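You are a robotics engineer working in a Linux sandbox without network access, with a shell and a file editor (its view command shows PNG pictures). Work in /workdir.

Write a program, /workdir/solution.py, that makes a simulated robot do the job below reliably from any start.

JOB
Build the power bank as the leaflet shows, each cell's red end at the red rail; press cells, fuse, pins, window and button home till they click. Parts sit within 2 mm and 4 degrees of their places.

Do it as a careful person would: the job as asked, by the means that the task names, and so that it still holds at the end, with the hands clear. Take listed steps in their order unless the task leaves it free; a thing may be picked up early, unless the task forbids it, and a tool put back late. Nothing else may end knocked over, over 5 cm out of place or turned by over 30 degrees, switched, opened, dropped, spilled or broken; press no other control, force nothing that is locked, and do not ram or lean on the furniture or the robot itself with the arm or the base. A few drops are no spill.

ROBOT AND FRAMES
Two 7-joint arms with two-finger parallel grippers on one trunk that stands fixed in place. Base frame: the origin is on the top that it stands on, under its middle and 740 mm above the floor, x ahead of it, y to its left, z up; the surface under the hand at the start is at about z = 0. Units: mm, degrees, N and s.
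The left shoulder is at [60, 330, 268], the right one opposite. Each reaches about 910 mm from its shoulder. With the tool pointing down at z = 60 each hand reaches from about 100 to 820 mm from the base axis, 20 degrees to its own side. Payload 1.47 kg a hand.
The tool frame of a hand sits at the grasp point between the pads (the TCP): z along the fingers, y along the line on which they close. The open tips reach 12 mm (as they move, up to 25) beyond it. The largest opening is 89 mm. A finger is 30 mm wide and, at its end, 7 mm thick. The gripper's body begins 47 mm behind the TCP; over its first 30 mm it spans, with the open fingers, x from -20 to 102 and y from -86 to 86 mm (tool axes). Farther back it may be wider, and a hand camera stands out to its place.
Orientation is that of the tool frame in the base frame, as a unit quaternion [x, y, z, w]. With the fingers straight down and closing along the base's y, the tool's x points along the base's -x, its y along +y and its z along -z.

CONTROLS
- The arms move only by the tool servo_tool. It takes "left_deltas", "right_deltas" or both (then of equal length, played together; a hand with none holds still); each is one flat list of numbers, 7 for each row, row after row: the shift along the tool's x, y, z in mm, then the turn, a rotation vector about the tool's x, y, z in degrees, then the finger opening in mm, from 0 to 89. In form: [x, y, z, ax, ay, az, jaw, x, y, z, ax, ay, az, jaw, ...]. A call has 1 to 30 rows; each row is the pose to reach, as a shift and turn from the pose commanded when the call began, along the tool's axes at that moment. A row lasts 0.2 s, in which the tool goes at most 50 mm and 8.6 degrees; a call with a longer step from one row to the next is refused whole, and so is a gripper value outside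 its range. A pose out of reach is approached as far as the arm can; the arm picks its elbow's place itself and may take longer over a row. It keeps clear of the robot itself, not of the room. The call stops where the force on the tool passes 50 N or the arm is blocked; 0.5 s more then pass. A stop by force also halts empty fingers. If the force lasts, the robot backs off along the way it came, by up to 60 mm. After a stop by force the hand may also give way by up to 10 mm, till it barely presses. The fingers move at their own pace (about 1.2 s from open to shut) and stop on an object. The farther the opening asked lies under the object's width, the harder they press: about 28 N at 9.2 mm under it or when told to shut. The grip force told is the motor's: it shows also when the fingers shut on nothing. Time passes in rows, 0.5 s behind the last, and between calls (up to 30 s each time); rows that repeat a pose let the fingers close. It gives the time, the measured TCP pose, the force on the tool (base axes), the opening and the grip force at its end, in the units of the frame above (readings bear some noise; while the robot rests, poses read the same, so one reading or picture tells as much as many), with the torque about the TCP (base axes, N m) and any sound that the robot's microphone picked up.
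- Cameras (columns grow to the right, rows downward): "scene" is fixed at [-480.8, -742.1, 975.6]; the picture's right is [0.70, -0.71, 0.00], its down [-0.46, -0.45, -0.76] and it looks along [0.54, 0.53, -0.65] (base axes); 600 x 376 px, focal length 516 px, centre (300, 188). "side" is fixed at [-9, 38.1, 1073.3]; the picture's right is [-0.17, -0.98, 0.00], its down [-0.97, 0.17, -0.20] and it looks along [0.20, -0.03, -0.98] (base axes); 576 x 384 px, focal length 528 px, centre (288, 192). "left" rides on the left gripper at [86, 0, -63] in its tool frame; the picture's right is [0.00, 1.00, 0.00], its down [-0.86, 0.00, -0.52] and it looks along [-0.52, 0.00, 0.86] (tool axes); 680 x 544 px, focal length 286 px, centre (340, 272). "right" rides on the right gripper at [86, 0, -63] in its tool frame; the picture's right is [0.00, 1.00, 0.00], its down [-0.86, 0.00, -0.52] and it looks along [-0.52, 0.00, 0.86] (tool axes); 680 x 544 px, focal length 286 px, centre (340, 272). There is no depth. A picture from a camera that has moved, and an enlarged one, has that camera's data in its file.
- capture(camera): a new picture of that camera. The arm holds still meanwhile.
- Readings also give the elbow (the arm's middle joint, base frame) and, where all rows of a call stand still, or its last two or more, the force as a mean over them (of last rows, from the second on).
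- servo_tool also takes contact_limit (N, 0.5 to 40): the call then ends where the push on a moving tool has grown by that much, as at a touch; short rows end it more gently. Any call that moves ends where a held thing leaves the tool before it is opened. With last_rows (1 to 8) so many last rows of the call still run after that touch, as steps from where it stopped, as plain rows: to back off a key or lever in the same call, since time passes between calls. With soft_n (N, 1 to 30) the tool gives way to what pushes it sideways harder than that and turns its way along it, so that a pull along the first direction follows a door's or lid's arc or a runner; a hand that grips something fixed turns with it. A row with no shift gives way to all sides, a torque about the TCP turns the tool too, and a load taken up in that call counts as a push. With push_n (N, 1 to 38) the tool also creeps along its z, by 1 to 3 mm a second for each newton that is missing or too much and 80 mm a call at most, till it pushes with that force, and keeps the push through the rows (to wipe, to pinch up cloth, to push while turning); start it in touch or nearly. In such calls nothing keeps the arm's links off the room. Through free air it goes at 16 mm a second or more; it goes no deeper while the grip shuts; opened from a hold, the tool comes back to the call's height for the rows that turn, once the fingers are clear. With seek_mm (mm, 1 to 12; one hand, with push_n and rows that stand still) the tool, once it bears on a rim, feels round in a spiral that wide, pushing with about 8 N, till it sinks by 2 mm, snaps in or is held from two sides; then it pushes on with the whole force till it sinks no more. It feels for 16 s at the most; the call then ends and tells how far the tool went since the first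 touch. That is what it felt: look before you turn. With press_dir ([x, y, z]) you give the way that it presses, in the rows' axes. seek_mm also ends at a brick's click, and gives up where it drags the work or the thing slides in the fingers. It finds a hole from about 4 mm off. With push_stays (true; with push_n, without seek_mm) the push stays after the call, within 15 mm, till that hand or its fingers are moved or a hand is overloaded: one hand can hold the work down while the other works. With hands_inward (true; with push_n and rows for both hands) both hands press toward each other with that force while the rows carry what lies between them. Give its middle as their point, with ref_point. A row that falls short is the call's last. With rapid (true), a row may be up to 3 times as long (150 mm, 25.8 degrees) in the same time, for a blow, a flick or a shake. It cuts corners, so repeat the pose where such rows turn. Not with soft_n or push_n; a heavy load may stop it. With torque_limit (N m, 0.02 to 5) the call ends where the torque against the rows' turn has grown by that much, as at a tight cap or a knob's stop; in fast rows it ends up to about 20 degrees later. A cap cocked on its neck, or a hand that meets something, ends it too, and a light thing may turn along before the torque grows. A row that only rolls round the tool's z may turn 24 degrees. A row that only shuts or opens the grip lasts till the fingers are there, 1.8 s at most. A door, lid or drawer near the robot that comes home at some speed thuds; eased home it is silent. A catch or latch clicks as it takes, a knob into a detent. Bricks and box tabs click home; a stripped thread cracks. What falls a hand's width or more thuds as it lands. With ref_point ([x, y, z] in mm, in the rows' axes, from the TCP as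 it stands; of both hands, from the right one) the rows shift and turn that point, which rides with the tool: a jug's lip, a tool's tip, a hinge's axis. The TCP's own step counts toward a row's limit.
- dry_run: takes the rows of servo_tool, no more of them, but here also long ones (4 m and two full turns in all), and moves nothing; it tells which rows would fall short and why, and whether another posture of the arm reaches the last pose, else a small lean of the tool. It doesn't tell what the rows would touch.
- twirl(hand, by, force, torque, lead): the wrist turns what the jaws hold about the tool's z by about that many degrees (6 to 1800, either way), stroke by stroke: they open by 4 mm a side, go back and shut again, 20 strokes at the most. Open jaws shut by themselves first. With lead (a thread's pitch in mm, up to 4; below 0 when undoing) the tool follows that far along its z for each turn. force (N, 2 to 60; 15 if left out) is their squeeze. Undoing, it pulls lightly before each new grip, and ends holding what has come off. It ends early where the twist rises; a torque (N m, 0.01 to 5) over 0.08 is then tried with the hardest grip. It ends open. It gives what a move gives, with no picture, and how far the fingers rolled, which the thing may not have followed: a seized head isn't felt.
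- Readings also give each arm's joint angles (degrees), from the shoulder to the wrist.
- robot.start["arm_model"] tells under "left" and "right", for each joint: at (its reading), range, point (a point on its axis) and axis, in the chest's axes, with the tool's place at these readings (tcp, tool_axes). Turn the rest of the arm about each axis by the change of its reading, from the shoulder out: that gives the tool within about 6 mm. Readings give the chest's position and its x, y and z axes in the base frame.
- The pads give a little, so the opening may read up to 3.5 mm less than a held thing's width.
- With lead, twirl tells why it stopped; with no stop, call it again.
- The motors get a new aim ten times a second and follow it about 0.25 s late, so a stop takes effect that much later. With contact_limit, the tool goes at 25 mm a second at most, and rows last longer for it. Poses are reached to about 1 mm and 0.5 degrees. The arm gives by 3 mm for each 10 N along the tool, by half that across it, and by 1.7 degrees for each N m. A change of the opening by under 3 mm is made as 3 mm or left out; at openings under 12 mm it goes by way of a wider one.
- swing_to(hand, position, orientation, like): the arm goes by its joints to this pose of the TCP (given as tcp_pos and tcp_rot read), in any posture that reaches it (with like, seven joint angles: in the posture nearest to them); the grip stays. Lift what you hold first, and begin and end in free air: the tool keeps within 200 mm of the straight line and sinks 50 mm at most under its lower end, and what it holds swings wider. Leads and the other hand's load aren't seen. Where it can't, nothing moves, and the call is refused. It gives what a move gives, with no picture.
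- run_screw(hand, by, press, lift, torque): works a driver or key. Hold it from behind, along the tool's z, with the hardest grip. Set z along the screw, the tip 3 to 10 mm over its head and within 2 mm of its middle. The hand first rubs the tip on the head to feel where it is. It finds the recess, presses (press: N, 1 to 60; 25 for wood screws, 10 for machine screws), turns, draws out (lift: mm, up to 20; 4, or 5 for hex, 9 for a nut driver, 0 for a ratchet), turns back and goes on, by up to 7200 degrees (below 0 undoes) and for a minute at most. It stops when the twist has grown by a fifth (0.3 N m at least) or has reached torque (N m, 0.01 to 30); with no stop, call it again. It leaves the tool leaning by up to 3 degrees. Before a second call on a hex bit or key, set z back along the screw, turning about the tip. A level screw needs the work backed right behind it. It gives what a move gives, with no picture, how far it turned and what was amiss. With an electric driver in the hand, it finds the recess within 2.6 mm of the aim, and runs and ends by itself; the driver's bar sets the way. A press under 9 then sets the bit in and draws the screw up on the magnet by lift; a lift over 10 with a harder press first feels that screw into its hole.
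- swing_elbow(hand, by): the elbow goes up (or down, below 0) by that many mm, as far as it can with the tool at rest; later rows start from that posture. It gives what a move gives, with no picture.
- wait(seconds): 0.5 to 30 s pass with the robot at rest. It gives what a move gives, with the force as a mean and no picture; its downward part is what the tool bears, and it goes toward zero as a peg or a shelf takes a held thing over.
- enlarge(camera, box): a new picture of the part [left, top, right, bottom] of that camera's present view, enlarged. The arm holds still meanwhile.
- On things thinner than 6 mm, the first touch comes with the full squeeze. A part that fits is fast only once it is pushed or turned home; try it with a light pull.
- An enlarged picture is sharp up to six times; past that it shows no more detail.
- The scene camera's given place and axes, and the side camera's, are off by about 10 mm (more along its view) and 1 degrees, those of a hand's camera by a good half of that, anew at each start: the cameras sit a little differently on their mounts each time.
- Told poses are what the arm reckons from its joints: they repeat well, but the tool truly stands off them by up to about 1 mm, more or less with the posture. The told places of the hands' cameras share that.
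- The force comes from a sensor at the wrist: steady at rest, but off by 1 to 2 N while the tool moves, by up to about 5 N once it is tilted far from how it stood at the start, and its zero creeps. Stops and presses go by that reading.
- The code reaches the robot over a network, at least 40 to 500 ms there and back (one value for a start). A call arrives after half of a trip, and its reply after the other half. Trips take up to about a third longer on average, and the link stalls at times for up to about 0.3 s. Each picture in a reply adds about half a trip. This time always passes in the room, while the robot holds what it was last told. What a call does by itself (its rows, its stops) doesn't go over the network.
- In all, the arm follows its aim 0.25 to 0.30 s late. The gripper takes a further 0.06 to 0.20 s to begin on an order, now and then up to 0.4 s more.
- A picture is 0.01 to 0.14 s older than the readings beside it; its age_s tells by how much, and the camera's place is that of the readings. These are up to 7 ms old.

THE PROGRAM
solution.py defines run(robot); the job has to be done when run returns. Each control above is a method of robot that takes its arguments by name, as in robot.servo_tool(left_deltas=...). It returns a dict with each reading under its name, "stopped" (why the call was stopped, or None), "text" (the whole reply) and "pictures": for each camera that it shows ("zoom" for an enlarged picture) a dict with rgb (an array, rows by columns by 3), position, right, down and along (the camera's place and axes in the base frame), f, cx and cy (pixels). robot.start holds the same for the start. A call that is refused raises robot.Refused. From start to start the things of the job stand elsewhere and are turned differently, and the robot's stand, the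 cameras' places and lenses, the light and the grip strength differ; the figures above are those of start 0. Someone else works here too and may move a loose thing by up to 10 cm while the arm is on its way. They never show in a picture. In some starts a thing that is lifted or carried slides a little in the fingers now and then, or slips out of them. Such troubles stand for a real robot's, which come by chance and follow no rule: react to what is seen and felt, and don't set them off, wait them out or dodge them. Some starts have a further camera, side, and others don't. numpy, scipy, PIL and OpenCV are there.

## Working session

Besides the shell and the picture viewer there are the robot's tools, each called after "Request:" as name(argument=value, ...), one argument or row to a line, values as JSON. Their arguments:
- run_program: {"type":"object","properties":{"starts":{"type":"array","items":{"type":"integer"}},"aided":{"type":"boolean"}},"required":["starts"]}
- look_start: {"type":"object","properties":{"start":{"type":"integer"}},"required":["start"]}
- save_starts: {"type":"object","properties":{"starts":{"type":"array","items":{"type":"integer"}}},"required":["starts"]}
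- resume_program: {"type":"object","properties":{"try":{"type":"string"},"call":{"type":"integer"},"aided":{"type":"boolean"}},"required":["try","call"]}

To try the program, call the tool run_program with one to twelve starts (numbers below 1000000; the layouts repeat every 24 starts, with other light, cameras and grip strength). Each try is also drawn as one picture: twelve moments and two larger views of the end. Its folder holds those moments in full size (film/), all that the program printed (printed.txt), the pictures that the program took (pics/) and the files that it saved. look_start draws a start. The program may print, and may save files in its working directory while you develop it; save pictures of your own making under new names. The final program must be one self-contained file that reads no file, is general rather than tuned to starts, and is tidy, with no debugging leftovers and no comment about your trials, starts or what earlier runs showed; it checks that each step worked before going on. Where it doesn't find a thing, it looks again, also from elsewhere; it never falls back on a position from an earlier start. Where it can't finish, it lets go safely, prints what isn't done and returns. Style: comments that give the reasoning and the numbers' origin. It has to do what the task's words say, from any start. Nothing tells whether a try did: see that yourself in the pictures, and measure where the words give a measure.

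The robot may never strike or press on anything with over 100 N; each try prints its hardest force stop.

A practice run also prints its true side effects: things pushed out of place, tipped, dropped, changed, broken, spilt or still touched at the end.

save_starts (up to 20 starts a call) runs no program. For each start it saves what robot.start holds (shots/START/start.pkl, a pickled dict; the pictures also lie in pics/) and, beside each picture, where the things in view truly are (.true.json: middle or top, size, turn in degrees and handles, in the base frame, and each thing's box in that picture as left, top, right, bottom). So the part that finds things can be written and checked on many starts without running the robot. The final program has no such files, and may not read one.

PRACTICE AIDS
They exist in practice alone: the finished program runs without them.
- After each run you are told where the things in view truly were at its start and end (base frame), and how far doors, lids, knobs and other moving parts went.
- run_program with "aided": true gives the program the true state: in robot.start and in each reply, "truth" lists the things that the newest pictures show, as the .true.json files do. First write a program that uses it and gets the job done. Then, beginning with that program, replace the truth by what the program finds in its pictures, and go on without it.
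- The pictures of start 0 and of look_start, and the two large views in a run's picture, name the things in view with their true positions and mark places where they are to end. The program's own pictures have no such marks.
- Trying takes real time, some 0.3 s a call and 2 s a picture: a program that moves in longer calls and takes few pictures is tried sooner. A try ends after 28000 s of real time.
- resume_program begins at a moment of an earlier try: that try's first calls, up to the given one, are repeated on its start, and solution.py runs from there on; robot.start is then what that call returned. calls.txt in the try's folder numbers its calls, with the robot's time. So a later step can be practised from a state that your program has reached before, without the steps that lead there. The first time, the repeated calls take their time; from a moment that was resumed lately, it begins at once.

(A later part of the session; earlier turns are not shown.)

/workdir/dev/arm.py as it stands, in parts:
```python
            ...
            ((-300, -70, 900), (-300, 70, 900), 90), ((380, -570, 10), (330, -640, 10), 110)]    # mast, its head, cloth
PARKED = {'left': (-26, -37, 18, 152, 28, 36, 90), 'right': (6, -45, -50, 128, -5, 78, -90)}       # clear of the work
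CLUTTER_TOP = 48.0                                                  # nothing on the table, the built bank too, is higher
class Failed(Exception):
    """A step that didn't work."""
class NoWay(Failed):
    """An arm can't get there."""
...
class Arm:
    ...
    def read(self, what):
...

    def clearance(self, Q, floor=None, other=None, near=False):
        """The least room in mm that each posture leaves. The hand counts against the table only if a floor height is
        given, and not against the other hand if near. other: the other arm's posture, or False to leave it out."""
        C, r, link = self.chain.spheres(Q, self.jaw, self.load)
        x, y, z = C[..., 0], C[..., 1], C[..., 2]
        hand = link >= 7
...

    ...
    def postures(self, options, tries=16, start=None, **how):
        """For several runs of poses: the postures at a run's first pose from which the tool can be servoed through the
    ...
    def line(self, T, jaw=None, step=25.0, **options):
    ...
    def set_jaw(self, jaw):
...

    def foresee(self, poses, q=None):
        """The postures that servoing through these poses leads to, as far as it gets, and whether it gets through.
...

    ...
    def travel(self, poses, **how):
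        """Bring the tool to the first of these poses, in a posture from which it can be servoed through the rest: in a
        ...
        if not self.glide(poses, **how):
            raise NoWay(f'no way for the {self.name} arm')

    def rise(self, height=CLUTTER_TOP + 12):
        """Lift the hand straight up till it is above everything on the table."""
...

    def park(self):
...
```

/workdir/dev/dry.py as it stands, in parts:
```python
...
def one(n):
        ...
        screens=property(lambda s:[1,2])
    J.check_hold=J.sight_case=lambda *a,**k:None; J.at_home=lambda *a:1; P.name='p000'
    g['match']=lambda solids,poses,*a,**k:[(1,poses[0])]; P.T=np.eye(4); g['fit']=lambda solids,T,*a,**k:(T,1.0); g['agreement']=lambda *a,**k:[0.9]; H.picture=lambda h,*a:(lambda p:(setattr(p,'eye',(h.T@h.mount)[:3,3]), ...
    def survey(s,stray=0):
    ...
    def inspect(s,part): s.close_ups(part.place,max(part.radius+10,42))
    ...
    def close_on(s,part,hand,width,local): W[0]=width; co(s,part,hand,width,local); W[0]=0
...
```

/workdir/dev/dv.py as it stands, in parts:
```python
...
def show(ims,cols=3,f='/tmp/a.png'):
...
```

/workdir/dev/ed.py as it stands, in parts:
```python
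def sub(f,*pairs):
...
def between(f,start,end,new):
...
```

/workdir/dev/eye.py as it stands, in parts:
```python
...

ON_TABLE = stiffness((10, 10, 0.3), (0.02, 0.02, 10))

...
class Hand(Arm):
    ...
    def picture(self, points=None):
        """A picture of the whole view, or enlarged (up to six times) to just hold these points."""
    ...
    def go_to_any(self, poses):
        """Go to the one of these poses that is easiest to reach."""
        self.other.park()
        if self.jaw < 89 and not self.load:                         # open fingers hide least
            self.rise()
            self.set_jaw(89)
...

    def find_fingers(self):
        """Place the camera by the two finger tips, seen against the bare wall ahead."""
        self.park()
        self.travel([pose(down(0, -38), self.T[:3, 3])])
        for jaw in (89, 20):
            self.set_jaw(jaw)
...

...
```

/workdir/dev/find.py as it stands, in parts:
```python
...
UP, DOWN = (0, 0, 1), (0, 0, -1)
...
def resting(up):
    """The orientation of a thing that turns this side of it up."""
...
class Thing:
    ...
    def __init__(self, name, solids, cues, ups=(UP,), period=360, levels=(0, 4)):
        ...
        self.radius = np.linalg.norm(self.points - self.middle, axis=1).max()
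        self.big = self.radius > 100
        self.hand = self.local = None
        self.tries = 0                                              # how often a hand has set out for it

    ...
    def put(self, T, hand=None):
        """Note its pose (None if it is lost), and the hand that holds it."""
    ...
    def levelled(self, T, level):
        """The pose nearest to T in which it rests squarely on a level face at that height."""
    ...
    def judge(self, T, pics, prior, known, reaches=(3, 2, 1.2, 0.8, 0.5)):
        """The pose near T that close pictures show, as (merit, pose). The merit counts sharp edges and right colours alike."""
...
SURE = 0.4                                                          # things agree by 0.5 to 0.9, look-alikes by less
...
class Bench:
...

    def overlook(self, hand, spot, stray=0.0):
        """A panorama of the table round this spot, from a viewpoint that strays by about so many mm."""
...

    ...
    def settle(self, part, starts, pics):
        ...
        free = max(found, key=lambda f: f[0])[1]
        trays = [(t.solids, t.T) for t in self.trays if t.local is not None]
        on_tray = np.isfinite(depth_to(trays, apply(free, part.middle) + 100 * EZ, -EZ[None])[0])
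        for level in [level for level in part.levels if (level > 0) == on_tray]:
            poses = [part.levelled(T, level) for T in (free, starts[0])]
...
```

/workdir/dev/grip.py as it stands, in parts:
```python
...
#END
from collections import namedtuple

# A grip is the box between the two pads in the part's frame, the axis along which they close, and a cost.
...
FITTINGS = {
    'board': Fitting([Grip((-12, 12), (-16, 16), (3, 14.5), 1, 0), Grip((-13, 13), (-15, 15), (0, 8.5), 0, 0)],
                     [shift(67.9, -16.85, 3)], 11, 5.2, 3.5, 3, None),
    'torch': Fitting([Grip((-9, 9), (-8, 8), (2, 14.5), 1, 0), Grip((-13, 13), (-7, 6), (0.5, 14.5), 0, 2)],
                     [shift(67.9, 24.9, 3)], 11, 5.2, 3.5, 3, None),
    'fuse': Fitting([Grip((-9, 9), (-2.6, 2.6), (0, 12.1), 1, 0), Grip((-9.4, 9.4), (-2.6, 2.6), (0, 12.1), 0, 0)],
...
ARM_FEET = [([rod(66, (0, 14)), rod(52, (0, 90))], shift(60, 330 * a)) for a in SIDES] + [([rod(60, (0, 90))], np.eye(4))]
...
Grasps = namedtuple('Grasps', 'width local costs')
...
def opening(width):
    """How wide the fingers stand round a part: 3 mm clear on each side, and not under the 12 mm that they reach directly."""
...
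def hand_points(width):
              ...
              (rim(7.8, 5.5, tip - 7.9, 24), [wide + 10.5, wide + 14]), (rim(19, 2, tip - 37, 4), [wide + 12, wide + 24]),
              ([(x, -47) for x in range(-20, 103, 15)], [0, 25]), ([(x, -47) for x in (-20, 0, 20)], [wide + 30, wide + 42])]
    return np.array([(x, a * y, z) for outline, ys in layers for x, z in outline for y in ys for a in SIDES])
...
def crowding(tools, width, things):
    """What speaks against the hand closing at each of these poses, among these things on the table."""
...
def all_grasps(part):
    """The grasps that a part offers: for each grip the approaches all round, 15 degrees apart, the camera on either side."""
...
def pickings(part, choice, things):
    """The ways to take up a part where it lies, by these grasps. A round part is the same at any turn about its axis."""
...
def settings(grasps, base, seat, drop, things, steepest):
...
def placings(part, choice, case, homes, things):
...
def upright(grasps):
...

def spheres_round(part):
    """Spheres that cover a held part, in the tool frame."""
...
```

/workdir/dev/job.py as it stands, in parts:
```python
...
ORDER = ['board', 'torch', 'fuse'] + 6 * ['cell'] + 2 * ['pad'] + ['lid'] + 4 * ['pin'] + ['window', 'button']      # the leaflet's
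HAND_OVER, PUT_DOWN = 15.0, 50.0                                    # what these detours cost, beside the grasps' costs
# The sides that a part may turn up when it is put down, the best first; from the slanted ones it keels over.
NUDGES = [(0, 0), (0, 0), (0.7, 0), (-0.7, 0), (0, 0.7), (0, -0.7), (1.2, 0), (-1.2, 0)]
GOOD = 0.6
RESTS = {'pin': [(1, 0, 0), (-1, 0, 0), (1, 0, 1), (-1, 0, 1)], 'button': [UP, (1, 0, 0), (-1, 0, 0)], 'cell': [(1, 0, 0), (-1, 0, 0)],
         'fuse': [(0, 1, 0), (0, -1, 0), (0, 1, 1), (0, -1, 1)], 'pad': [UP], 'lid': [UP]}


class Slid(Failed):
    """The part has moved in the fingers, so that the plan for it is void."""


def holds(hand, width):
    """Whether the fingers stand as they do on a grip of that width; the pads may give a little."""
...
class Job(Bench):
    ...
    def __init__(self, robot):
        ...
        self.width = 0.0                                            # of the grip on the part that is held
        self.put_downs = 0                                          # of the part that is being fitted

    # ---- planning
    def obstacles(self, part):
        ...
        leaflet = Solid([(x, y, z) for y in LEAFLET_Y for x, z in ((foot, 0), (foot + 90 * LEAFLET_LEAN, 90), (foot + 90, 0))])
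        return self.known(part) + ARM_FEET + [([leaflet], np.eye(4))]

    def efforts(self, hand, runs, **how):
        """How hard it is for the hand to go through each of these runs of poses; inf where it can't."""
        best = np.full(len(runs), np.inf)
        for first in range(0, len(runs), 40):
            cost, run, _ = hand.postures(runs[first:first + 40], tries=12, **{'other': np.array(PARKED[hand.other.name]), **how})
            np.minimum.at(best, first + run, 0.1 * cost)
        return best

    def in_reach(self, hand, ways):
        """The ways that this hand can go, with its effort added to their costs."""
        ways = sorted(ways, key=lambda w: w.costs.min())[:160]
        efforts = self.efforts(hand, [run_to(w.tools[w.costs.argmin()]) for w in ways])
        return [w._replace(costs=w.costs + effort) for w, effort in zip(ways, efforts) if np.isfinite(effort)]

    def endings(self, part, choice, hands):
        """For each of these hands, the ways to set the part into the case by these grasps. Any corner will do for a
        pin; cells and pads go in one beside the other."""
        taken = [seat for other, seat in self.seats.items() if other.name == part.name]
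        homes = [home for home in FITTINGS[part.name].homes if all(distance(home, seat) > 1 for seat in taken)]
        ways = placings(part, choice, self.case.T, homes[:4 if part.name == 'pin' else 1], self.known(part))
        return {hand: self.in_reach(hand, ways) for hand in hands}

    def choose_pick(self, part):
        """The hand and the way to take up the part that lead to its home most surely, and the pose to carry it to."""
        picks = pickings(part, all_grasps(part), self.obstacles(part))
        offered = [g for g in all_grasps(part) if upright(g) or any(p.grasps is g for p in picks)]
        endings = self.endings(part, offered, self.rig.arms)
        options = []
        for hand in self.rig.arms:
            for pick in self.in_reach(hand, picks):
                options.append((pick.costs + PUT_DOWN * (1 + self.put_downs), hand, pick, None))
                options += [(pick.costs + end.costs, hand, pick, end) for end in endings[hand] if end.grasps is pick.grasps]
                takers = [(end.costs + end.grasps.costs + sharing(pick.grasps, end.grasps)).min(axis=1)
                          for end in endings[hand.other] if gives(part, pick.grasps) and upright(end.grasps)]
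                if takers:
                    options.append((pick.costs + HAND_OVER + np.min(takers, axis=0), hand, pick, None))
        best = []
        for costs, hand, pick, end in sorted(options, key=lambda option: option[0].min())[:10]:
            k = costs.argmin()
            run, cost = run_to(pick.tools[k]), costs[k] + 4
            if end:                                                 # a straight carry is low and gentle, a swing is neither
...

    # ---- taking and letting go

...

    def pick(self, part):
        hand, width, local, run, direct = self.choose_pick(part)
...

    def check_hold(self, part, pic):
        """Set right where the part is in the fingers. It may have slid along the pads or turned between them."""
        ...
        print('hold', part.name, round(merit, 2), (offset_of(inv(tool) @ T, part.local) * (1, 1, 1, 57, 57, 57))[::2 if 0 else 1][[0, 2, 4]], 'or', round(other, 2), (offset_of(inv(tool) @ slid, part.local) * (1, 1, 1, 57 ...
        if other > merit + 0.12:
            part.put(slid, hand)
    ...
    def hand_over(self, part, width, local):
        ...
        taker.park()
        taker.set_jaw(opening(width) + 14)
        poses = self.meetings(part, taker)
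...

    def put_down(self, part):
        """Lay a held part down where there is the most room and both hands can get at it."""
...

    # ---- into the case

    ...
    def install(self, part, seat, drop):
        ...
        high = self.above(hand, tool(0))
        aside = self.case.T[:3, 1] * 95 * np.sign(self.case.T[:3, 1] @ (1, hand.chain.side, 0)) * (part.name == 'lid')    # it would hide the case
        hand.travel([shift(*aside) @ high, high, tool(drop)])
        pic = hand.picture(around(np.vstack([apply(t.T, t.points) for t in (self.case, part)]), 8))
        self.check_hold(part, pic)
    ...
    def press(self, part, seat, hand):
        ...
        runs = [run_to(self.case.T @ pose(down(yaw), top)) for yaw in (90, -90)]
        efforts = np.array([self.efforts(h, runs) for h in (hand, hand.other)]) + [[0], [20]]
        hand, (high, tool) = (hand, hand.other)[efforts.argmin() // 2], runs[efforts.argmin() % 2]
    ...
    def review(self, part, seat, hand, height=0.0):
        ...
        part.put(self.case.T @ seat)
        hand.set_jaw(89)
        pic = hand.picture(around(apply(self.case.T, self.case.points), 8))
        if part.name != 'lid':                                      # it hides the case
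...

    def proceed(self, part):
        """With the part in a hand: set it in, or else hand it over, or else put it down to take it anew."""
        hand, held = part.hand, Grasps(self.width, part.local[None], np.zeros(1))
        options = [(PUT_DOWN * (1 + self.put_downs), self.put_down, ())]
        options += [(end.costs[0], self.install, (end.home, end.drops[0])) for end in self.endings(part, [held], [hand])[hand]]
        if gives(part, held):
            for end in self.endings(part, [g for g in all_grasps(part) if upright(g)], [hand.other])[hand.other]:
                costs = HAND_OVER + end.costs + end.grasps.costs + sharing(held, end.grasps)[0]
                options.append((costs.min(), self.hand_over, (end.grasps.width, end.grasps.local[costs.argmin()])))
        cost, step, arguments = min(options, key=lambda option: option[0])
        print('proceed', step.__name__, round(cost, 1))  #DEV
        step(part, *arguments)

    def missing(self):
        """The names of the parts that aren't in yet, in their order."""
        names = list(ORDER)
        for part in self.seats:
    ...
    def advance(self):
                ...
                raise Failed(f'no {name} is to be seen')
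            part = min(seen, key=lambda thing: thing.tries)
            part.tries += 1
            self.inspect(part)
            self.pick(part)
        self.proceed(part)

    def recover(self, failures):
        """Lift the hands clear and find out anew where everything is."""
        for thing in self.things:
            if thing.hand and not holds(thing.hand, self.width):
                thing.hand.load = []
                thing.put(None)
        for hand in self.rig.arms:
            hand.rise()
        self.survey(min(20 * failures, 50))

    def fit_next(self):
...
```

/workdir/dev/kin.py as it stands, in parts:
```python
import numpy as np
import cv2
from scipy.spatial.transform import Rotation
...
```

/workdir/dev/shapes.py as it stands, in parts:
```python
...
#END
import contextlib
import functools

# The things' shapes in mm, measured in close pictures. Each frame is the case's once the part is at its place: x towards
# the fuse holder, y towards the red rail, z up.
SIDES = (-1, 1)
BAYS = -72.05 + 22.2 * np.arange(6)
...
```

```bash
cd /workdir/dev; export OMP_NUM_THREADS=1 OPENBLAS_NUM_THREADS=1; cp -r /workdir/dev /workdir/dev_bak1; python3 - <<'E'
from ed import *
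sub('arm.py',"PARKED = {'left': (-26, -37, 18, 152, 28, 36, 90), 'right': (6, -45, -50, 128, -5, 78, -90)}       # clear of the work",
"# Parked, an arm is clear of the work, and its shoulder's bulge is turned away so that the other can reach past its foot.\nPARKED = {'left': (90, 0, -92, 112, -5, 80, 0), 'right': (85, 0, -120, 108, 0, 80, 0)}",
'''    def clearance(self, Q, floor=None, other=None, near=False):
        """The least room in mm that each posture leaves. The hand counts against the table only if a floor height is
        given, and not against the other hand if near. other: the other arm's posture, or False to leave it out."""
        C, r, link = self.chain.spheres(Q, self.jaw, self.load)
''','''    def clearance(self, Q, floor=None, other=None, near=False, jaw=None):
        """The least room in mm that each posture leaves. The hand counts against the table only if a floor height is
        given, and not against the other hand if near. other: the other arm's posture, or False to leave it out.
        jaw: the opening, if not the present one."""
        C, r, link = self.chain.spheres(Q, self.jaw if jaw is None else jaw, self.load)
''','''    def foresee(self, poses, q=None):''','''    def open_wide(self):
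        """Open the fingers as far as there is room for them: they hide least from the camera then."""
        need = min(5, self.clearance(self.q)[0] - 1)
        jaw = next((jaw for jaw in (89, 65, 45) if self.clearance(self.q, jaw=jaw)[0] > need), 0)
        if jaw > self.jaw:
            self.set_jaw(jaw)

    def foresee(self, poses, q=None):''',
'''    def rise(self, height''','''    def travel_any(self, runs, **how):
        """Travel to the first of these runs that there is a way to; returns its number."""
        for k, poses in enumerate(runs):
            with contextlib.suppress(NoWay):
                self.travel(poses, **how)
                return k
        raise NoWay(f'there is no way for the {self.name} arm')

    def rise(self, height''',"raise NoWay(f'no way for the {self.name} arm')","print('NOWAY', self.name, len(Q), len(tried), poses[0][:3, 3], poses[-1][:3, 3])  #DEV\n            raise NoWay(f'there is no way for the {self.name} arm')")
sub('kin.py',"import numpy as np\n","import contextlib\nimport functools\nfrom collections import namedtuple\n\nimport numpy as np\n")
sub('shapes.py',"import contextlib\nimport functools\n","")
sub('grip.py',"from collections import namedtuple\n","")
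between('eye.py',"        if self.jaw < 89 and not self.load:","    def find_fingers",'''        if not self.load:
            self.rise()
            self.open_wide()
        _, run, _ = self.postures([[T] for T in poses], tries=8, floor=CLUTTER_TOP)
        self.travel_any([[poses[k]] for k in dict.fromkeys(run)][:3])

''')
sub('eye.py',"""        self.park()
        self.travel([pose(down(0, -38), self.T[:3, 3])])
""","""        self.other.park()
        self.travel([pose(down(0, -38), BEFORE_WALL[self.name])])
""","""ON_TABLE = ""","""BEFORE_WALL = {'left': (459, 369, 272), 'right': (305, -572, 329)}
ON_TABLE = """)
sub('grip.py',"""([(x, -47) for x in (-20, 0, 20)], [wide + 30, wide + 42])]""","""([(x, -47) for x in (-20, 0, 20)], [wide + 30, wide + 42]),
              ([(-42, -80), (-59, -100), (-45, -130), (110, -65)], [0, 15])]""")
between('job.py',"    def efforts(self","    # ---- taking and letting go",'''    def efforts(self, hand, runs, **how):
        """How hard it is for the hand to go through each of these runs of poses; inf where it can't."""
        best = np.full(len(runs), np.inf)
        for first in range(0, len(runs), 40):
            cost, run, _ = hand.postures(runs[first:first + 40], tries=12, **{'other': np.array(PARKED[hand.other.name]), **how})
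            np.minimum.at(best, first + run, 0.1 * cost)
        return best

    def in_reach(self, hand, ways):
        """The ways that this hand can go, with its effort added to their costs."""
        found = []
        for width in {w.grasps.width for w in ways}:
            these = sorted((w for w in ways if w.grasps.width == width), key=lambda w: w.costs.min())[:120]
            tools, picking = [w.tools[w.costs.argmin()] for w in these], these[0].home is None
            runs = [run_to(T) if picking else [shift(z=50) @ T, T] for T in tools]
            efforts = self.efforts(hand, runs, jaw=opening(width) + PEEK * picking)
            found += [w._replace(costs=w.costs + effort) for w, effort in zip(these, efforts) if np.isfinite(effort)]
        return found

    def endings(self, part, choice, hands):
        """For each of these hands, the ways to set the part into the case by these grasps. Any corner will do for a
        pin; cells and pads go in one beside the other."""
        taken = [seat for other, seat in self.seats.items() if other.name == part.name]
        homes = [home for home in FITTINGS[part.name].homes if all(distance(home, seat) > 1 for seat in taken)]
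        ways = placings(part, choice, self.case.T, homes[:4 if part.name == 'pin' else 1], self.known(part) + ARM_FEET)
        return {hand: self.in_reach(hand, ways) for hand in hands}

    def takings(self, part, giver, grasps):
        """The grasps by which the other hand can take the part over from these and set it in, with each pair's cost."""
        return [(end.grasps, HAND_OVER + end.costs + end.grasps.costs + sharing(grasps, end.grasps))
                for end in self.homeward[giver.other] if gives(part, grasps) and upright(end.grasps)]

    def plans(self, part, detour):
        """The plans for taking up the part where it lies, the best first. detour: the cost of putting it down again."""
        useful = [grasps for grasps in all_grasps(part) if np.isfinite(detour) or gives(part, grasps)
                  or any(end.grasps is grasps for ends in self.homeward.values() for end in ends)]
        picks, plans = pickings(part, useful, self.obstacles(part)), []
        for hand in self.rig.arms:
            for pick in self.in_reach(hand, picks):
                onward = [(detour, None)] + [(end.costs, end) for end in self.homeward[hand] if end.grasps is pick.grasps]
                onward += [(costs.min(axis=1), None) for _, costs in self.takings(part, hand, pick.grasps)]
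                costs, end = min(((pick.costs + costs, end) for costs, end in onward), key=lambda option: option[0].min())
                k = costs.argmin()
                if np.isfinite(costs[k]):
                    plans.append(Plan(costs[k], hand, pick.grasps.width, pick.grasps.local[k], pick.tools[k], end and end.tools[k]))
        return sorted(plans, key=lambda plan: plan.cost)

    def outlook(self, part, T):
        """What it would cost to bring the part home if it lay at T."""
        before = part.hand, part.local
        part.put(T)
        plans = self.plans(part, np.inf)
        part.hand, part.local = before
        return plans[0].cost if plans else 3 * PUT_DOWN

    def set_out(self, part, plans):
        """Bring a hand over the part by the best plan that there is a way for. A posture from which the part can be
        carried home in a straight line comes first: that is low and gentle, and a swing is neither."""
        options = []
        for plan in plans[:10]:
            run = run_to(plan.tool)
            options.append((plan.cost + 4, plan, run))
            if plan.end is not None:
                run = run + [between(run[0], shift(z=50) @ plan.end, share) for share in np.linspace(0, 1, 8)]
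                if np.isfinite(self.efforts(plan.hand, [run], jaw=opening(plan.width) + PEEK)[0]):
                    options.append((plan.cost, plan, run))
        options.sort(key=lambda option: option[0])
        print('plan', [(round(float(c), 1), p.hand.name, round(float(p.width), 1), len(r)) for c, p, r in options[:5]], 'picks', len(plans), {h.name: len(e) for h, e in self.homeward.items()})  #DEV
        for _, plan, run in options[:8]:
            with contextlib.suppress(NoWay):
                plan.hand.other.park()
                plan.hand.rise()
                plan.hand.set_jaw(opening(plan.width) + PEEK)
                plan.hand.travel(run)
                return plan
        raise NoWay(f'no hand can get at the {part.name}')

''')
between('job.py',"    def pick(self, part):","    def check_hold",'''    def hover(self, part, hand):
        """Place the part once more from the posture in which the hand will meet it: the arm's errors differ with that."""
        pic, known = hand.picture(around(apply(part.T, part.points), 8)), self.known(part)
        prior = stiffness((0.8, 0.8, 0.4), np.array((0.5, 0.5, 1.5)) / (1 + part.radius / 50))
        merit, T = part.judge(part.T, [pic], prior, known, (2.5, 1.5, 0.8, 0.5))
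        print('hover', part.name, round(merit, 2), offset_of(T, part.T) * (1, 1, 1, 57, 57, 57), 'lean', np.degrees(np.arccos(min(1, -hand.T[2, 2]))).round(), pic.name[:4])  #DEV
        if merit < SURE:
            raise Failed(f'the {part.name} is not under the hand')
        part.put(T)

    def pick(self, part, plans):
        TAG[0] = 'pick_' + part.name  #DEV
        _, hand, width, local, tool, end = self.set_out(part, plans)
        print('grasp', hand.name, width, local[:3, 3], local[:3, 2])  #DEV
        part.put(tool @ local)                                      # a round part is turned about its axis to suit the grasp
        self.hover(part, hand)
        # A grasp that isn't the last may be as deep as the fingers get, which counts for much on a thin part.
        (high, tool), deeper = run_to(part.T @ inv(local)), 1.2 if end is None else 0
        hand.line(high @ shift(z=3), jaw=opening(width))
        if not (self.approach(hand, tool @ shift(z=-9)) and self.approach(hand, tool @ shift(z=deeper), 1.5 + deeper, step=3)):
            hand.line(high)
            raise Failed(f'the fingers met something at the {part.name}')
        self.close_on(part, hand, width, local)
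        self.lay = part.T[2, :3]
        hand.line(shift(z=15) @ hand.aim, step=6)
        hand.rise()

    def drag(self, part):
        """Draw a part that no grasp gets at into the open, with the shut finger tips resting on it."""
        TAG[0] = 'drag_' + part.name  #DEV
        things, walls, skin = self.obstacles(part), self.walls(part), apply(part.T, part.skin)
        top = apply(part.T, part.solids[0].middle) + 50 * EZ
        top[2] -= depth_to([(part.solids, part.T)], top, -EZ[None])[0]
        tools = touching(top)
        tools = tools[np.isfinite(crowding(shift(z=-1) @ tools, 0, things))]
        moves = []
        for angle in range(0, 360, 20):
            steps = np.arange(0, 45, 4)[:, None] * turn(EZ, angle)[:, 0]
            room = gaps(skin + steps[:, None] + 0.7 * EZ, walls, 40).min(axis=0)
            free = np.logical_and.accumulate(room > min(room[0], 0.5) - 0.5)
            moves += [(room[k] - 0.1 * k, steps[k]) for k in np.nonzero(free)[0][3::2]]
        options = []
        for _, move in sorted(moves, key=lambda m: -m[0])[:12 if len(tools) else 0]:
            costs = sum(crowding(shift(*move * share - EZ) @ tools, 0, things) for share in np.linspace(0, 1, 5)) / 5 + 10 * (1 + tools[:, 2, 2])
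            best = [k for k in np.argsort(costs)[:40] if np.isfinite(costs[k])]
            runs = [[shift(z=50) @ tools[k], tools[k], shift(*move) @ tools[k]] for k in best]
            after = self.outlook(part, shift(*move) @ part.T) + self.random.uniform(0, 10 * part.tries)
            for hand in self.rig.arms:
                options += [(costs[k] + effort + after, hand, run) for k, run, effort in zip(best, runs, self.efforts(hand, runs, jaw=30))]
        options = sorted((option for option in options if np.isfinite(option[0])), key=lambda option: option[0])
        if not options:
            raise NoWay(f'no hand can get at the {part.name}')
        hand = options[0][1]
        runs = [run for _, other, run in options if other is hand][:4]
        hand.other.park()
        hand.rise()
        hand.set_jaw(30)
        high, tool, end = runs[hand.travel_any(runs)]
        print('drag', part.name, hand.name, round(options[0][0]), (end - tool)[:3, 3], tool[:3, 2], tool[:3, 0])  #DEV
        before = part.place
        self.hover(part, hand)
        tool, move = shift(*part.place - before) @ tool, (end - tool)[:3, 3]
        hand.line(shift(z=10) @ tool, jaw=0)
        self.bear_down(hand, shift(z=-3) @ tool, 0)
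        hand.line(shift(*move - 1.2 * EZ) @ hand.aim, step=4, contact_limit=12)            # 1.2 mm of give press with 4 N
        self.note('dragged', hand)  #DEV
        part.put(shift(*(hand.T - tool)[:2, 3]) @ part.T)
        hand.line(shift(z=10) @ hand.aim, step=5)
        self.survey()

''')
between('job.py',"    def put_down(self","    # ---- into the case",'''    def clearings(self, part):
        """The three spots, on the table or in a tray, that have the most room round them and are handy for both arms."""
        spots = lattice(400, 10) + (290, 0, 0)
        spots = spots[np.abs(spots[:, 0] - 290) < 95]
        spots[:, 2] = [self.level_at(spot) for spot in spots]
        merit = gaps(spots[:, None] + EZ, self.walls(part), part.radius + 35).min(axis=0) - 0.06 * np.linalg.norm(spots - (300, 0, 0), axis=1)
        found = []
        for _ in range(3):
            found.append(spots[merit.argmax()])
            merit[np.linalg.norm(spots - found[-1], axis=1) < 70] = -np.inf
        return found

    def put_down(self, part):
        """Lay a held part down so that it can be taken anew by a better grasp."""
        hand, things, walls = part.hand, self.obstacles(part), self.walls(part)
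        TAG[0] = 'put_' + part.name  #DEV
        held, ways = Grasps(self.width, part.local[None], np.zeros(1)), []
        for spot in self.clearings(part):
            for up, yaw in [(up, yaw) for up in (*RESTS.get(part.name, [UP]), self.lay) for yaw in range(0, 360, 30)]:
                T = pose(turn(EZ, yaw) @ resting(up)) @ shift(*-part.middle)
                T = shift(*spot - EZ * apply(T, part.points)[:, 2].min()) @ T
                room = gaps(apply(T, part.skin)[None] + EZ, walls, 10).min()
                if room > 2 and (found := settings(held, np.eye(4), T, 12, things, 55)):
                    ways.append(found._replace(costs=found.costs + 10 - room + angle_between(T, part.levelled(T, 0)) / 3))
        options = []
        for found in sorted(self.in_reach(hand, ways), key=lambda w: w.costs[0] + self.random.uniform(0, 6))[:30]:
            if len(options) < 8 or min(options)[0] > found.costs[0] + PUT_DOWN:
                rest = part.levelled(found.home, apply(found.home, part.points)[:, 2].min())
                options.append((found.costs[0] + self.outlook(part, rest), len(options), shift(z=found.drops[0] - 0.5) @ found.tools[0]))
        tools = [tool for *_, tool in sorted(options)[:4]]
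        print('put down', part.name, len(ways), [(round(float(c)), t[:3, 3].round().tolist()) for c, _, t in sorted(options)[:3]])  #DEV
        hand.other.park()
        tool = tools[hand.travel_any([[self.above(hand, tool), tool] for tool in tools])]
        self.check_hold(part, hand.picture(around(apply(part.T, part.points), 12)))
        self.approach(hand, tool)
        self.put_downs += 1
        self.let_go(part)

''')
sub('job.py',"""        return self.known(part) + ARM_FEET + [([leaflet], np.eye(4))]
""","""        return self.known(part) + ARM_FEET + [([leaflet], np.eye(4))]

    def walls(self, part):
        \"\"\"What stands in the way of a part that lies down: the obstacles without the trays' floors.\"\"\"
        return [(solids[solids in (PARTS_TRAY, LID_TRAY):], T) for solids, T in self.obstacles(part)]
""","""        hand.travel([shift(*aside) @ high, high, tool(drop)])
""","""        hand.travel_any([[shift(*side * aside) @ high, high, tool(drop)] for side in ((1, -1, 0.5, -0.5) if aside.any() else (0,))])
""","""        aside = self.case.T[:3, 1] * 95 * np.sign(self.case.T[:3, 1] @ (1, hand.chain.side, 0)) * (part.name == 'lid')    # it would hide the case
""","""        aside = self.case.T[:3, 1] * 95 * np.sign(self.case.T[:3, 1] @ (1, hand.chain.side, 0)) * (part.name == 'lid')    # it would hide the case
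""","self.efforts(h, runs) for h in","self.efforts(h, runs, jaw=0) for h in","""        hand.set_jaw(89)
        pic = hand.picture""","""        hand.open_wide()
        pic = hand.picture""","taker.set_jaw(opening(width) + 14)","taker.set_jaw(opening(width) + PEEK)",
"""        self.put_downs = 0                                          # of the part that is being fitted
""","""        self.homeward = {}                                          # for each hand, its ways to set in the part that is next
        self.lay = UP                                               # the side that this part had up when it was taken
        self.put_downs = 0                                          # how often it has been put down
""","if other > merit + 0.12:","if other > merit + 0.25:")
between('job.py',"HAND_OVER, PUT_DOWN =","class Slid",'''HAND_OVER, PUT_DOWN = 15.0, 50.0                                    # what these detours cost, beside the grasps' costs
PEEK = 14.0                                                         # so much wider the fingers stand till the camera has seen the part
GOOD = 0.6                                                          # the merit of a part that is plainly at the pose tried
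NUDGES = [(0, 0), (0, 0), (0.7, 0), (-0.7, 0), (0, 0.7), (0, -0.7), (1.2, 0), (-1.2, 0)]     # mm beside a home, for one try after another
# The sides that a part may turn up when it is put down, if not just its top; from the slanted ones it keels over.
RESTS = {'pin': [(1, 0, 0), (-1, 0, 0), (1.2, 0, 1), (-1.2, 0, 1)], 'button': [(1, 0, 0), (-1, 0, 0), (1.2, 0, 1), (-1.2, 0, 1)],
         'cell': [(1, 0, 0), (-1, 0, 0)], 'fuse': [(0, 1, 0), (0, -1, 0), (0, 1.2, 1), (0, -1.2, 1)]}

# A grasp on a lying part, the tool's pose for it, and its pose at the part's home if it goes straight there.
Plan = namedtuple('Plan', 'cost hand width local tool end')


''')
between('job.py',"    def proceed(self","    def missing",'''    def proceed(self, part):
        """With the part in a hand: set it in, or else hand it over, or else put it down to take it anew."""
        hand, held = part.hand, Grasps(self.width, part.local[None], np.zeros(1))
        ends = sorted(self.endings(part, [held], [hand])[hand], key=lambda end: end.costs[0])[:3]
        takings = sorted(self.takings(part, hand, held), key=lambda taking: taking[1].min())[:2]
        options = [(end.costs[0], self.install, (end.home, end.drops[0])) for end in ends]
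        options += [(costs.min(), self.hand_over, (grasps.width, grasps.local[costs.argmin()])) for grasps, costs in takings]
        options.append((PUT_DOWN * (1 + self.put_downs), self.put_down, ()))
        for cost, step, arguments in sorted(options, key=lambda option: option[0]):
            if np.isfinite(cost) and part.hand is hand:
                print('proceed', step.__name__, round(cost, 1))  #DEV
                with contextlib.suppress(NoWay):
                    return step(part, *arguments)
        raise Failed(f'there is no way on with the {part.name}')

''')
between('job.py',"            part = min(seen, key","    def recover",'''            part = min(seen, key=lambda thing: thing.tries)
            part.tries += 1
            self.inspect(part)
            self.homeward = self.endings(part, all_grasps(part), self.rig.arms)
            if not any(self.homeward.values()):
                raise Failed(f'no hand gets to the home of the {part.name}')
            plans = self.plans(part, PUT_DOWN * (1 + self.put_downs))
            if not plans or part.tries % 3 == 0:                    # grasps that have failed twice won't do better now
                self.drag(part)
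                part.tries -= not plans
                return
            self.pick(part, plans)
            part.tries = -1                                         # once it is in the open, it keeps its turn
        self.proceed(part)

''')
sub('job.py',"part.tries % 3 == 0:","part.tries in (3, 6):")
sub('find.py',"""        self.big = self.radius > 100
""","""        self.skin = np.vstack([np.linspace(*ends, int(np.linalg.norm(ends[1] - ends[0]) / 3) + 2) for s in solids for ends in s.ends])
        self.big = self.radius > 100
""","""        trays = [(t.solids, t.T) for t in self.trays if t.local is not None]
        on_tray = np.isfinite(depth_to(trays, apply(free, part.middle) + 100 * EZ, -EZ[None])[0])
""","""        on_tray = self.level_at(apply(free, part.middle)) > 0
""","""    def overlook(self""",'''    def level_at(self, point):
        """The height of the table or the tray's floor under this point."""
        floors = [(tray.solids[0], apply(inv(tray.T), point)) for tray in self.trays if tray.local is not None]
        return max([floor.high[2] for floor, at in floors if (np.abs(at[:2]) < floor.high[:2]).all()], default=0)

    def overlook(self''')
sub('grip.py',"def spheres_round(part):",'''def touching(point):
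    """Tool poses, leaning by up to 45 degrees, in which the lowest spot of the shut fingers is at this point."""
    tips, tools = np.vstack([s.points for s in fingers(0.0)]), []
    for yaw in range(0, 360, 30):
        for tilt, roll in ((0, 0), (20, 0), (-20, 0), (45, 0), (-45, 0), (15, 25), (15, -25), (-15, 25), (-15, -25)):
            R = down(yaw, tilt) @ turn(EX, roll)
            spots = tips @ R.T
            tools.append(pose(R, point - spots[spots[:, 2] < spots[:, 2].min() + 0.05].mean(axis=0)))
    return np.array(tools)


def spheres_round(part):''')
s=open('dry.py').read()
s=s.replace("J.check_hold=J.sight_case=","J.check_hold=J.sight_case=J.hover=")
s=s.replace("""re.findall(r"plan \\[\\(np.float64\\(([\\d.]+)\\), '(.)",block); pr=re.findall(r'proceed (.)',block)""","""re.findall(r"plan \\[\\(([\\d.]+), '(.)",block); pr=re.findall(r'proceed (.)',block)+['D']*block.count('\\ndrag ')+['N']*block.count('NOWAY')""")
open('dry.py','w').write(s)
E
grep -n "plan " dry.py | head; python3 mk.py; time timeout 570 python3 dry.py 1 3 4 6 8 13 16 0 2>&1 | cut -c1-400
```

```text
46:        name=block.split()[1]; pl=re.findall(r"plan \[\(([\d.]+), '(.)",block); pr=re.findall(r'proceed (.)',block)+['D']*block.count('\ndrag ')+['N']*block.count('NOWAY')
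3 boa:r19NNNN tor:r34NN fus:r59h cel:l17 cel:r60r24p cel:r22 cel:l20 cel:l17 cel:l17 pad:l22 pad:l15N lid:l10 pin:r88l43phNN pin:r80l35phD pin:r69r36ph pin:r74r37phN win:l39 but:l12 end:   swings 199 t 140 
4 boa:l20 tor:r20 fus:r49hD cel:r23 cel:r22 cel:l16 cel:l16 cel:r26N cel:l20 pad:l15 pad:l21 lid:l11 pin:l71l43ph pin:r64r50hNNNNNNNN! pin:l48h pin:r64h win:r37 but:l5 end:   swings 206 t 104 {'no hand can get at the pin'}
1 boa:r72l15p tor:r25 fus:r58h cel:l18 cel:l20 cel:l17 cel:l17 cel:l16 cel:l17 pad:l15 pad:l21 lid:l9 pin:r71r35ph pin:l93l43ph pin:r57r37phNN pin:r65r109l157l206l256l306l356l406l456l506l556l607l657l706l756l806l856l906l956l1006l1056l1106l1156l1206l1256l1306l1356l1406l1456l1506pppppppppppppppppppppppppppppp  ['Failed: no headway'] swings 183 t 344 
6 boa:r32 tor:r44l30pNN fus:l82r54ph cel:l20 cel:l22 cel:l18 cel:l20 cel:l22 cel:l24 pad:l22 pad:l16 lid:l10 pin:r9l107l42phNNNNNNNN! pin:r54r35phDNNNNN pin:r112r43ph pin:r16r16NNNNNNNNNNNN! win:r38 but:l86l49ph end:   swings 210 t 183 {'there is no way for the right arm', 'no hand can get at the pin'}
13 boa:r20 tor:r63l20p fus:r76r44phD cel:l24 cel:l16 cel:l19 cel:l16 cel:l18 cel:l18 pad:l24 pad:l14 lid:l8 pin:r54h pin:l50h pin:l105r43ph pin:r47h win:l40 but:r15 end:   swings 163 t 94 
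8 boa:r25 tor:r73l50pNNN fus:r112l113l156l206l255l305l355l406l456l506l556l606l656l705l756l806l856l906l956l1005l1056l1106l1155l1205l1255l1305l1355l1405l1455pppppppppppppppppppppppppppppD  ['Failed: no headway'] swings 52 t 184 
real	9m30.014s
user	17m17.170s
sys	0m3.084s
```

```bash
cd /tmp/dry; for n in 3 4 6; do echo "## $n"; grep -h -E "^(NOWAY|FAILED)" $n/log.txt | cut -c1-120 | head -14; done; grep -h -E "^(plan|====|proceed|put down|grasp|drag|FAILED)" 8/log.txt | cut -c1-220 | sed -n '/==== 1/,$p' | head -28; grep -h -E "^(plan|====|proceed|put down|grasp|FAILED)" 1/log.txt | cut -c1-220 | sed -n '/==== 15/,$p' | head -14
```

```text
## 3
NOWAY right 0 0 [226.33 246.67  92.15] [ 158.57 -127.96   87.91]
NOWAY right 0 0 [226.33 246.67  92.15] [ 158.57 -127.96   87.91]
NOWAY right 0 0 [226.33 246.67  92.15] [237.46 255.59  38.91]
NOWAY right 0 0 [226.33 246.67  92.15] [237.46 255.59  38.91]
NOWAY left 16 1 [192.73 325.   123.45] [192.73 325.   123.45]
NOWAY right 0 0 [180.87 353.08  93.  ] [ 198.02 -142.16   87.25]
NOWAY left 20 4 [ 227.59 -302.72   92.15] [216.45 -51.92  97.19]
NOWAY right 0 0 [179.43 161.62  89.65] [209.61 153.79  35.64]
NOWAY right 0 0 [179.43 161.62  89.65] [209.61 153.79  35.64]
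NOWAY right 0 0 [318.57 230.5   89.65] [348.65 241.22  34.34]
## 4
NOWAY left 11 2 [236.9  399.91 166.9 ] [236.9  399.91 166.9 ]
NOWAY right 0 0 [136.69 193.3   91.87] [149.22 204.98  36.89]
NOWAY right 0 0 [151.08 178.22  91.06] [153.12 201.44  35.47]
NOWAY right 0 0 [150.89 206.53  92.98] [152.6  208.12  34.88]
NOWAY right 0 0 [150.89 206.53  92.98] [152.6  208.12  34.88]
NOWAY right 0 0 [118.85 176.69  91.87] [132.64 189.53  31.38]
NOWAY right 0 0 [165.74 193.8   92.19] [156.77 206.13  33.6 ]
NOWAY right 0 0 [136.69 193.3   91.87] [149.22 204.98  36.89]
NOWAY right 0 0 [126.1  169.27  91.06] [128.21 193.27  33.61]
FAILED no hand can get at the pin
## 6
NOWAY right 0 0 [396.83 274.02  89.  ] [153.64  12.03  89.94]
NOWAY right 0 0 [153.64  12.1  106.4 ] [153.64  12.1   43.4 ]
NOWAY right 0 0 [181.47 150.35  93.  ] [206.05  42.35  93.71]
NOWAY right 0 0 [178.94 149.3   93.  ] [206.05  42.35  93.71]
NOWAY right 0 0 [184.19 150.71  93.  ] [206.05  42.35  93.71]
NOWAY right 0 0 [186.91 150.35  93.  ] [206.05  42.35  93.71]
NOWAY right 0 0 [176.77 147.63  93.  ] [206.05  42.35  93.71]
NOWAY right 0 0 [181.47 150.35  93.  ] [206.05  42.35  93.71]
NOWAY right 0 0 [175.1  145.46  93.  ] [206.05  42.35  93.71]
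NOWAY right 0 0 [191.62 147.63  93.  ] [206.05  42.35  93.71]
FAILED no hand can get at the pin
NOWAY right 0 0 [182.73 375.92  93.  ] [182.73 375.92  26.54]
NOWAY right 5 2 [185.46 359.69  92.15] [172.09 369.84  29.49]
NOWAY right 8 3 [185.46 359.69  92.15] [172.09 369.84  29.49]
==== 1 torch call 33 clock 74 real 4 cpu 4 rss 96
plan [(73.4, 'right', 16.0, 2), (78.4, 'right', 16.0, 2), (79.4, 'left', 16.0, 2)] picks 3 {'left': 2, 'right': 0}
grasp right 16.0 [10.12  0.   30.81] [-0.5  -0.   -0.87]
proceed put_down 50.0
put down torch 52 [(57, [250.0, 6.0, 30.0]), (58, [247.0, 5.0, 30.0]), (58, [247.0, 5.0, 30.0])]
plan [(50.3, 'left', 16.0, 2), (105.7, 'left', 16.0, 2), (107.9, 'left', 16.0, 2), (108.3, 'left', 16.0, 2), (108.5, 'right', 16.0, 2)] picks 41 {'left': 2, 'right': 0}
grasp left 16.0 [-21.33   0.    28.37] [ 0.71 -0.   -0.71]
proceed install 29.8
==== 2 fuse call 80 clock 173 real 12 cpu 12 rss 98
drag fuse left 156 [-2.08 11.82  0.  ] [-0.34  0.   -0.94] [ 0.94 -0.   -0.34]
dragged #89 185.2 left [204.68 113.67  32.1 ] F [0.0, 0.0, 0.0] gap 0.0 0.1 ['heard: snap']
plan [(112.0, 'right', 18.8, 2), (114.1, 'right', 18.8, 2), (115.5, 'left', 18.8, 2), (115.7, 'left', 18.8, 2), (116.5, 'left', 18.8, 2)] picks 10 {'left': 18, 'right': 16}
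grasp right 18.8 [22.24  0.   18.01] [-0.87  0.    0.5 ]
proceed put_down 50.0
put down fuse 60 [(159, [340.0, 2.0, 30.0]), (159, [340.0, 2.0, 30.0]), (159, [250.0, -8.0, 30.0])]
plan [(112.6, 'left', 18.8, 2), (113.4, 'left', 18.8, 2), (114.7, 'right', 18.8, 2), (115.1, 'right', 18.8, 2), (117.2, 'left', 18.8, 2)] picks 24 {'left': 18, 'right': 16}
grasp left 18.8 [-6.05  0.   22.36] [ 1. -0.  0.]
proceed put_down 100.0
put down fuse 104 [(156, [340.0, 7.0, 27.0]), (156, [340.0, 7.0, 27.0]), (156, [342.0, 7.0, 27.0])]
plan [(156.4, 'left', 18.8, 2), (157.0, 'left', 18.8, 2), (158.8, 'right', 18.8, 2), (158.9, 'right', 18.8, 2), (159.6, 'left', 18.8, 2)] picks 24 {'left': 18, 'right': 16}
grasp left 18.8 [ 6.05  0.   21.36] [-1.  0.  0.]
proceed put_down 150.0
put down fuse 86 [(159, [340.0, 7.0, 26.0]), (159, [340.0, 7.0, 26.0]), (159, [338.0, 7.0, 26.0])]
plan [(206.4, 'left', 18.8, 2), (206.4, 'left', 18.8, 2), (208.4, 'right', 18.8, 2), (209.1, 'right', 18.8, 2), (209.6, 'left', 18.8, 2)] picks 24 {'left': 18, 'right': 16}
grasp left 18.8 [-6.05  0.   21.36] [ 1. -0.  0.]
proceed put_down 200.0
put down fuse 104 [(159, [340.0, 7.0, 28.0]), (159, [341.0, 7.0, 28.0]), (159, [342.0, 7.0, 28.0])]
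plan [(255.3, 'left', 18.8, 2), (255.8, 'left', 18.8, 2), (257.5, 'right', 18.8, 2), (257.7, 'left', 18.8, 2), (258.2, 'right', 18.8, 2)] picks 24 {'left': 18, 'right': 16}
==== 15 pin call 571 clock 935 real 100 cpu 99 rss 112
plan [(65.0, 'right', 13.6, 2), (66.0, 'right', 13.6, 2), (66.6, 'left', 13.6, 2), (66.9, 'right', 25.1, 2), (68.8, 'right', 25.1, 2)] picks 26 {'left': 8, 'right': 8}
grasp right 13.6 [ 6.25  0.   19.71] [-1. -0. -0.]
proceed put_down 50.0
put down pin 90 [(157, [295.0, -3.0, 27.0]), (157, [294.0, 0.0, 27.0]), (157, [297.0, -5.0, 27.0])]
plan [(109.0, 'right', 13.6, 2), (109.8, 'left', 13.6, 2), (109.8, 'left', 13.6, 2), (109.9, 'left', 13.6, 2), (110.5, 'left', 13.6, 2)] picks 136 {'left': 8, 'right': 8}
grasp right 13.6 [ 6.25  0.   18.71] [-1. -0. -0.]
proceed put_down 100.0
put down pin 91 [(156, [294.0, 0.0, 28.0]), (156, [294.0, 0.0, 28.0]), (156, [295.0, -3.0, 28.0])]
plan [(157.1, 'left', 13.6, 2), (157.4, 'left', 13.6, 2), (157.9, 'right', 13.6, 2), (158.3, 'right', 13.6, 2), (158.6, 'left', 13.6, 2)] picks 152 {'left': 8, 'right': 8}
grasp left 13.6 [-6.25  0.   18.71] [ 1.  0. -0.]
proceed put_down 150.0
put down pin 104 [(157, [294.0, 0.0, 28.0]), (157, [294.0, 0.0, 28.0]), (157, [295.0, -3.0, 28.0])]
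plan [(206.1, 'left', 13.6, 2), (207.4, 'right', 13.6, 2), (207.8, 'left', 13.6, 2), (208.4, 'left', 13.6, 2), (208.7, 'right', 13.6, 2)] picks 152 {'left': 8, 'right': 8}
```

```bash
cd /workdir/dev; export OMP_NUM_THREADS=1 OPENBLAS_NUM_THREADS=1; cat > r1.py <<'E'
from lay import *
for n in range(24):
    J=layout(n); out=f'{n} '
    for name in ('board','torch','fuse','pin','window','button'):
        p=[t for t in J.things if t.name==name][0]
        if name=='pin':
            lid=[t for t in J.things if t.name=='lid'][0]; J.seat(lid,FITTINGS['lid'].homes[0])
        g=[x for x in all_grasps(p) if upright(x)]
        for home in FITTINGS[name].homes:
            ways=placings(p,g,J.case.T,[home],J.known(p)+ARM_FEET)
            c=[min([w.costs.min() for w in J.in_reach(h,ways)] or [np.inf]) for h in J.rig.arms]
            if max(c)>25: out+=f"{name}{(J.case.T@home)[:2,3].round().tolist()} {c[0]:.0f}/{c[1]:.0f}; "
    print(out,flush=True)
E
timeout 500 python3 r1.py; ls ../runs/027_start20/*.png | head -30
```

```text
0 pin[142.0, -166.0] 2/inf; pin[96.0, -133.0] 2/inf; 
1 pin[98.0, -136.0] 3/inf; pin[106.0, -81.0] inf/inf; 
2 pin[185.0, -167.0] 2/inf; 
3 pin[140.0, -154.0] 2/inf; pin[195.0, -168.0] 2/inf; 
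4 pin[169.0, -170.0] 2/inf; 
5 pin[163.0, -167.0] 2/inf; 
6 torch[154.0, 2.0] inf/inf; pin[153.0, -162.0] 2/inf; 
7 pin[145.0, -172.0] 3/inf; 
8 torch[125.0, -17.0] inf/inf; fuse[141.0, -11.0] inf/inf; pin[182.0, -172.0] 2/inf; pin[112.0, 8.0] inf/inf; 
9 pin[185.0, -166.0] 2/inf; 
10 pin[105.0, -57.0] inf/inf; 
11 pin[185.0, -167.0] 2/inf; 
12 pin[169.0, -171.0] 2/inf; 
13 pin[185.0, -167.0] 2/inf; 
14 pin[185.0, -167.0] 2/inf; 
15 pin[101.0, -18.0] inf/inf; pin[138.0, 24.0] inf/inf; 
16 pin[194.0, -172.0] 2/inf; 
17 pin[110.0, -60.0] inf/inf; 
18 pin[78.0, -46.0] inf/inf; 
19 pin[185.0, -166.0] 2/inf; 
20 pin[195.0, -172.0] 2/inf; 
21 pin[196.0, -172.0] 2/inf; 
22 pin[173.0, -167.0] 2/inf; 
23 pin[121.0, -165.0] 2/inf; 
../runs/027_start20/film.png
../runs/027_start20/p001_r_.png
../runs/027_start20/p002_r_.png
../runs/027_start20/p003_r_.png
../runs/027_start20/p004_r_.png
../runs/027_start20/p005_l_.png
../runs/027_start20/p006_l_.png
../runs/027_start20/p007_l_.png
../runs/027_start20/p008_l_.png
../runs/027_start20/p009_r_.png
../runs/027_start20/p010_r_.png
../runs/027_start20/p011_r_.png
../runs/027_start20/p012_r_.png
../runs/027_start20/p013_r_.png
../runs/027_start20/p014_l_.png
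../runs/027_start20/p015_l_.png
../runs/027_start20/p016_l_.png
../runs/027_start20/p017_l_.png
../runs/027_start20/p018_r_sur.png
../runs/027_start20/p019_l_sur.png
../runs/027_start20/p020_l_sur.png
../runs/027_start20/p021_l_sur.png
```

```bash
cd /workdir/dev; python3 - <<'E'
from dv import *
ims=[]
for n,c in ((18,'scene'),(15,'scene')):
    im=cv2.imread(f'/workdir/shots/{n}/pics/000_{c}.png')[...,::-1]; ims.append(cv2.resize(im[60:330,170:470],None,fx=2.4,fy=2.4,interpolation=cv2.INTER_CUBIC))
for f in (glob.glob('/workdir/runs/019_start18/p*sur.png'),glob.glob('/workdir/runs/017_start15/p*sur.png')):
    im=cv2.imread(sorted(f)[1])[...,::-1]; ims.append(cv2.resize(im,(720,576),interpolation=cv2.INTER_AREA))
show(ims,2)
E
```

```text
(no output)
```

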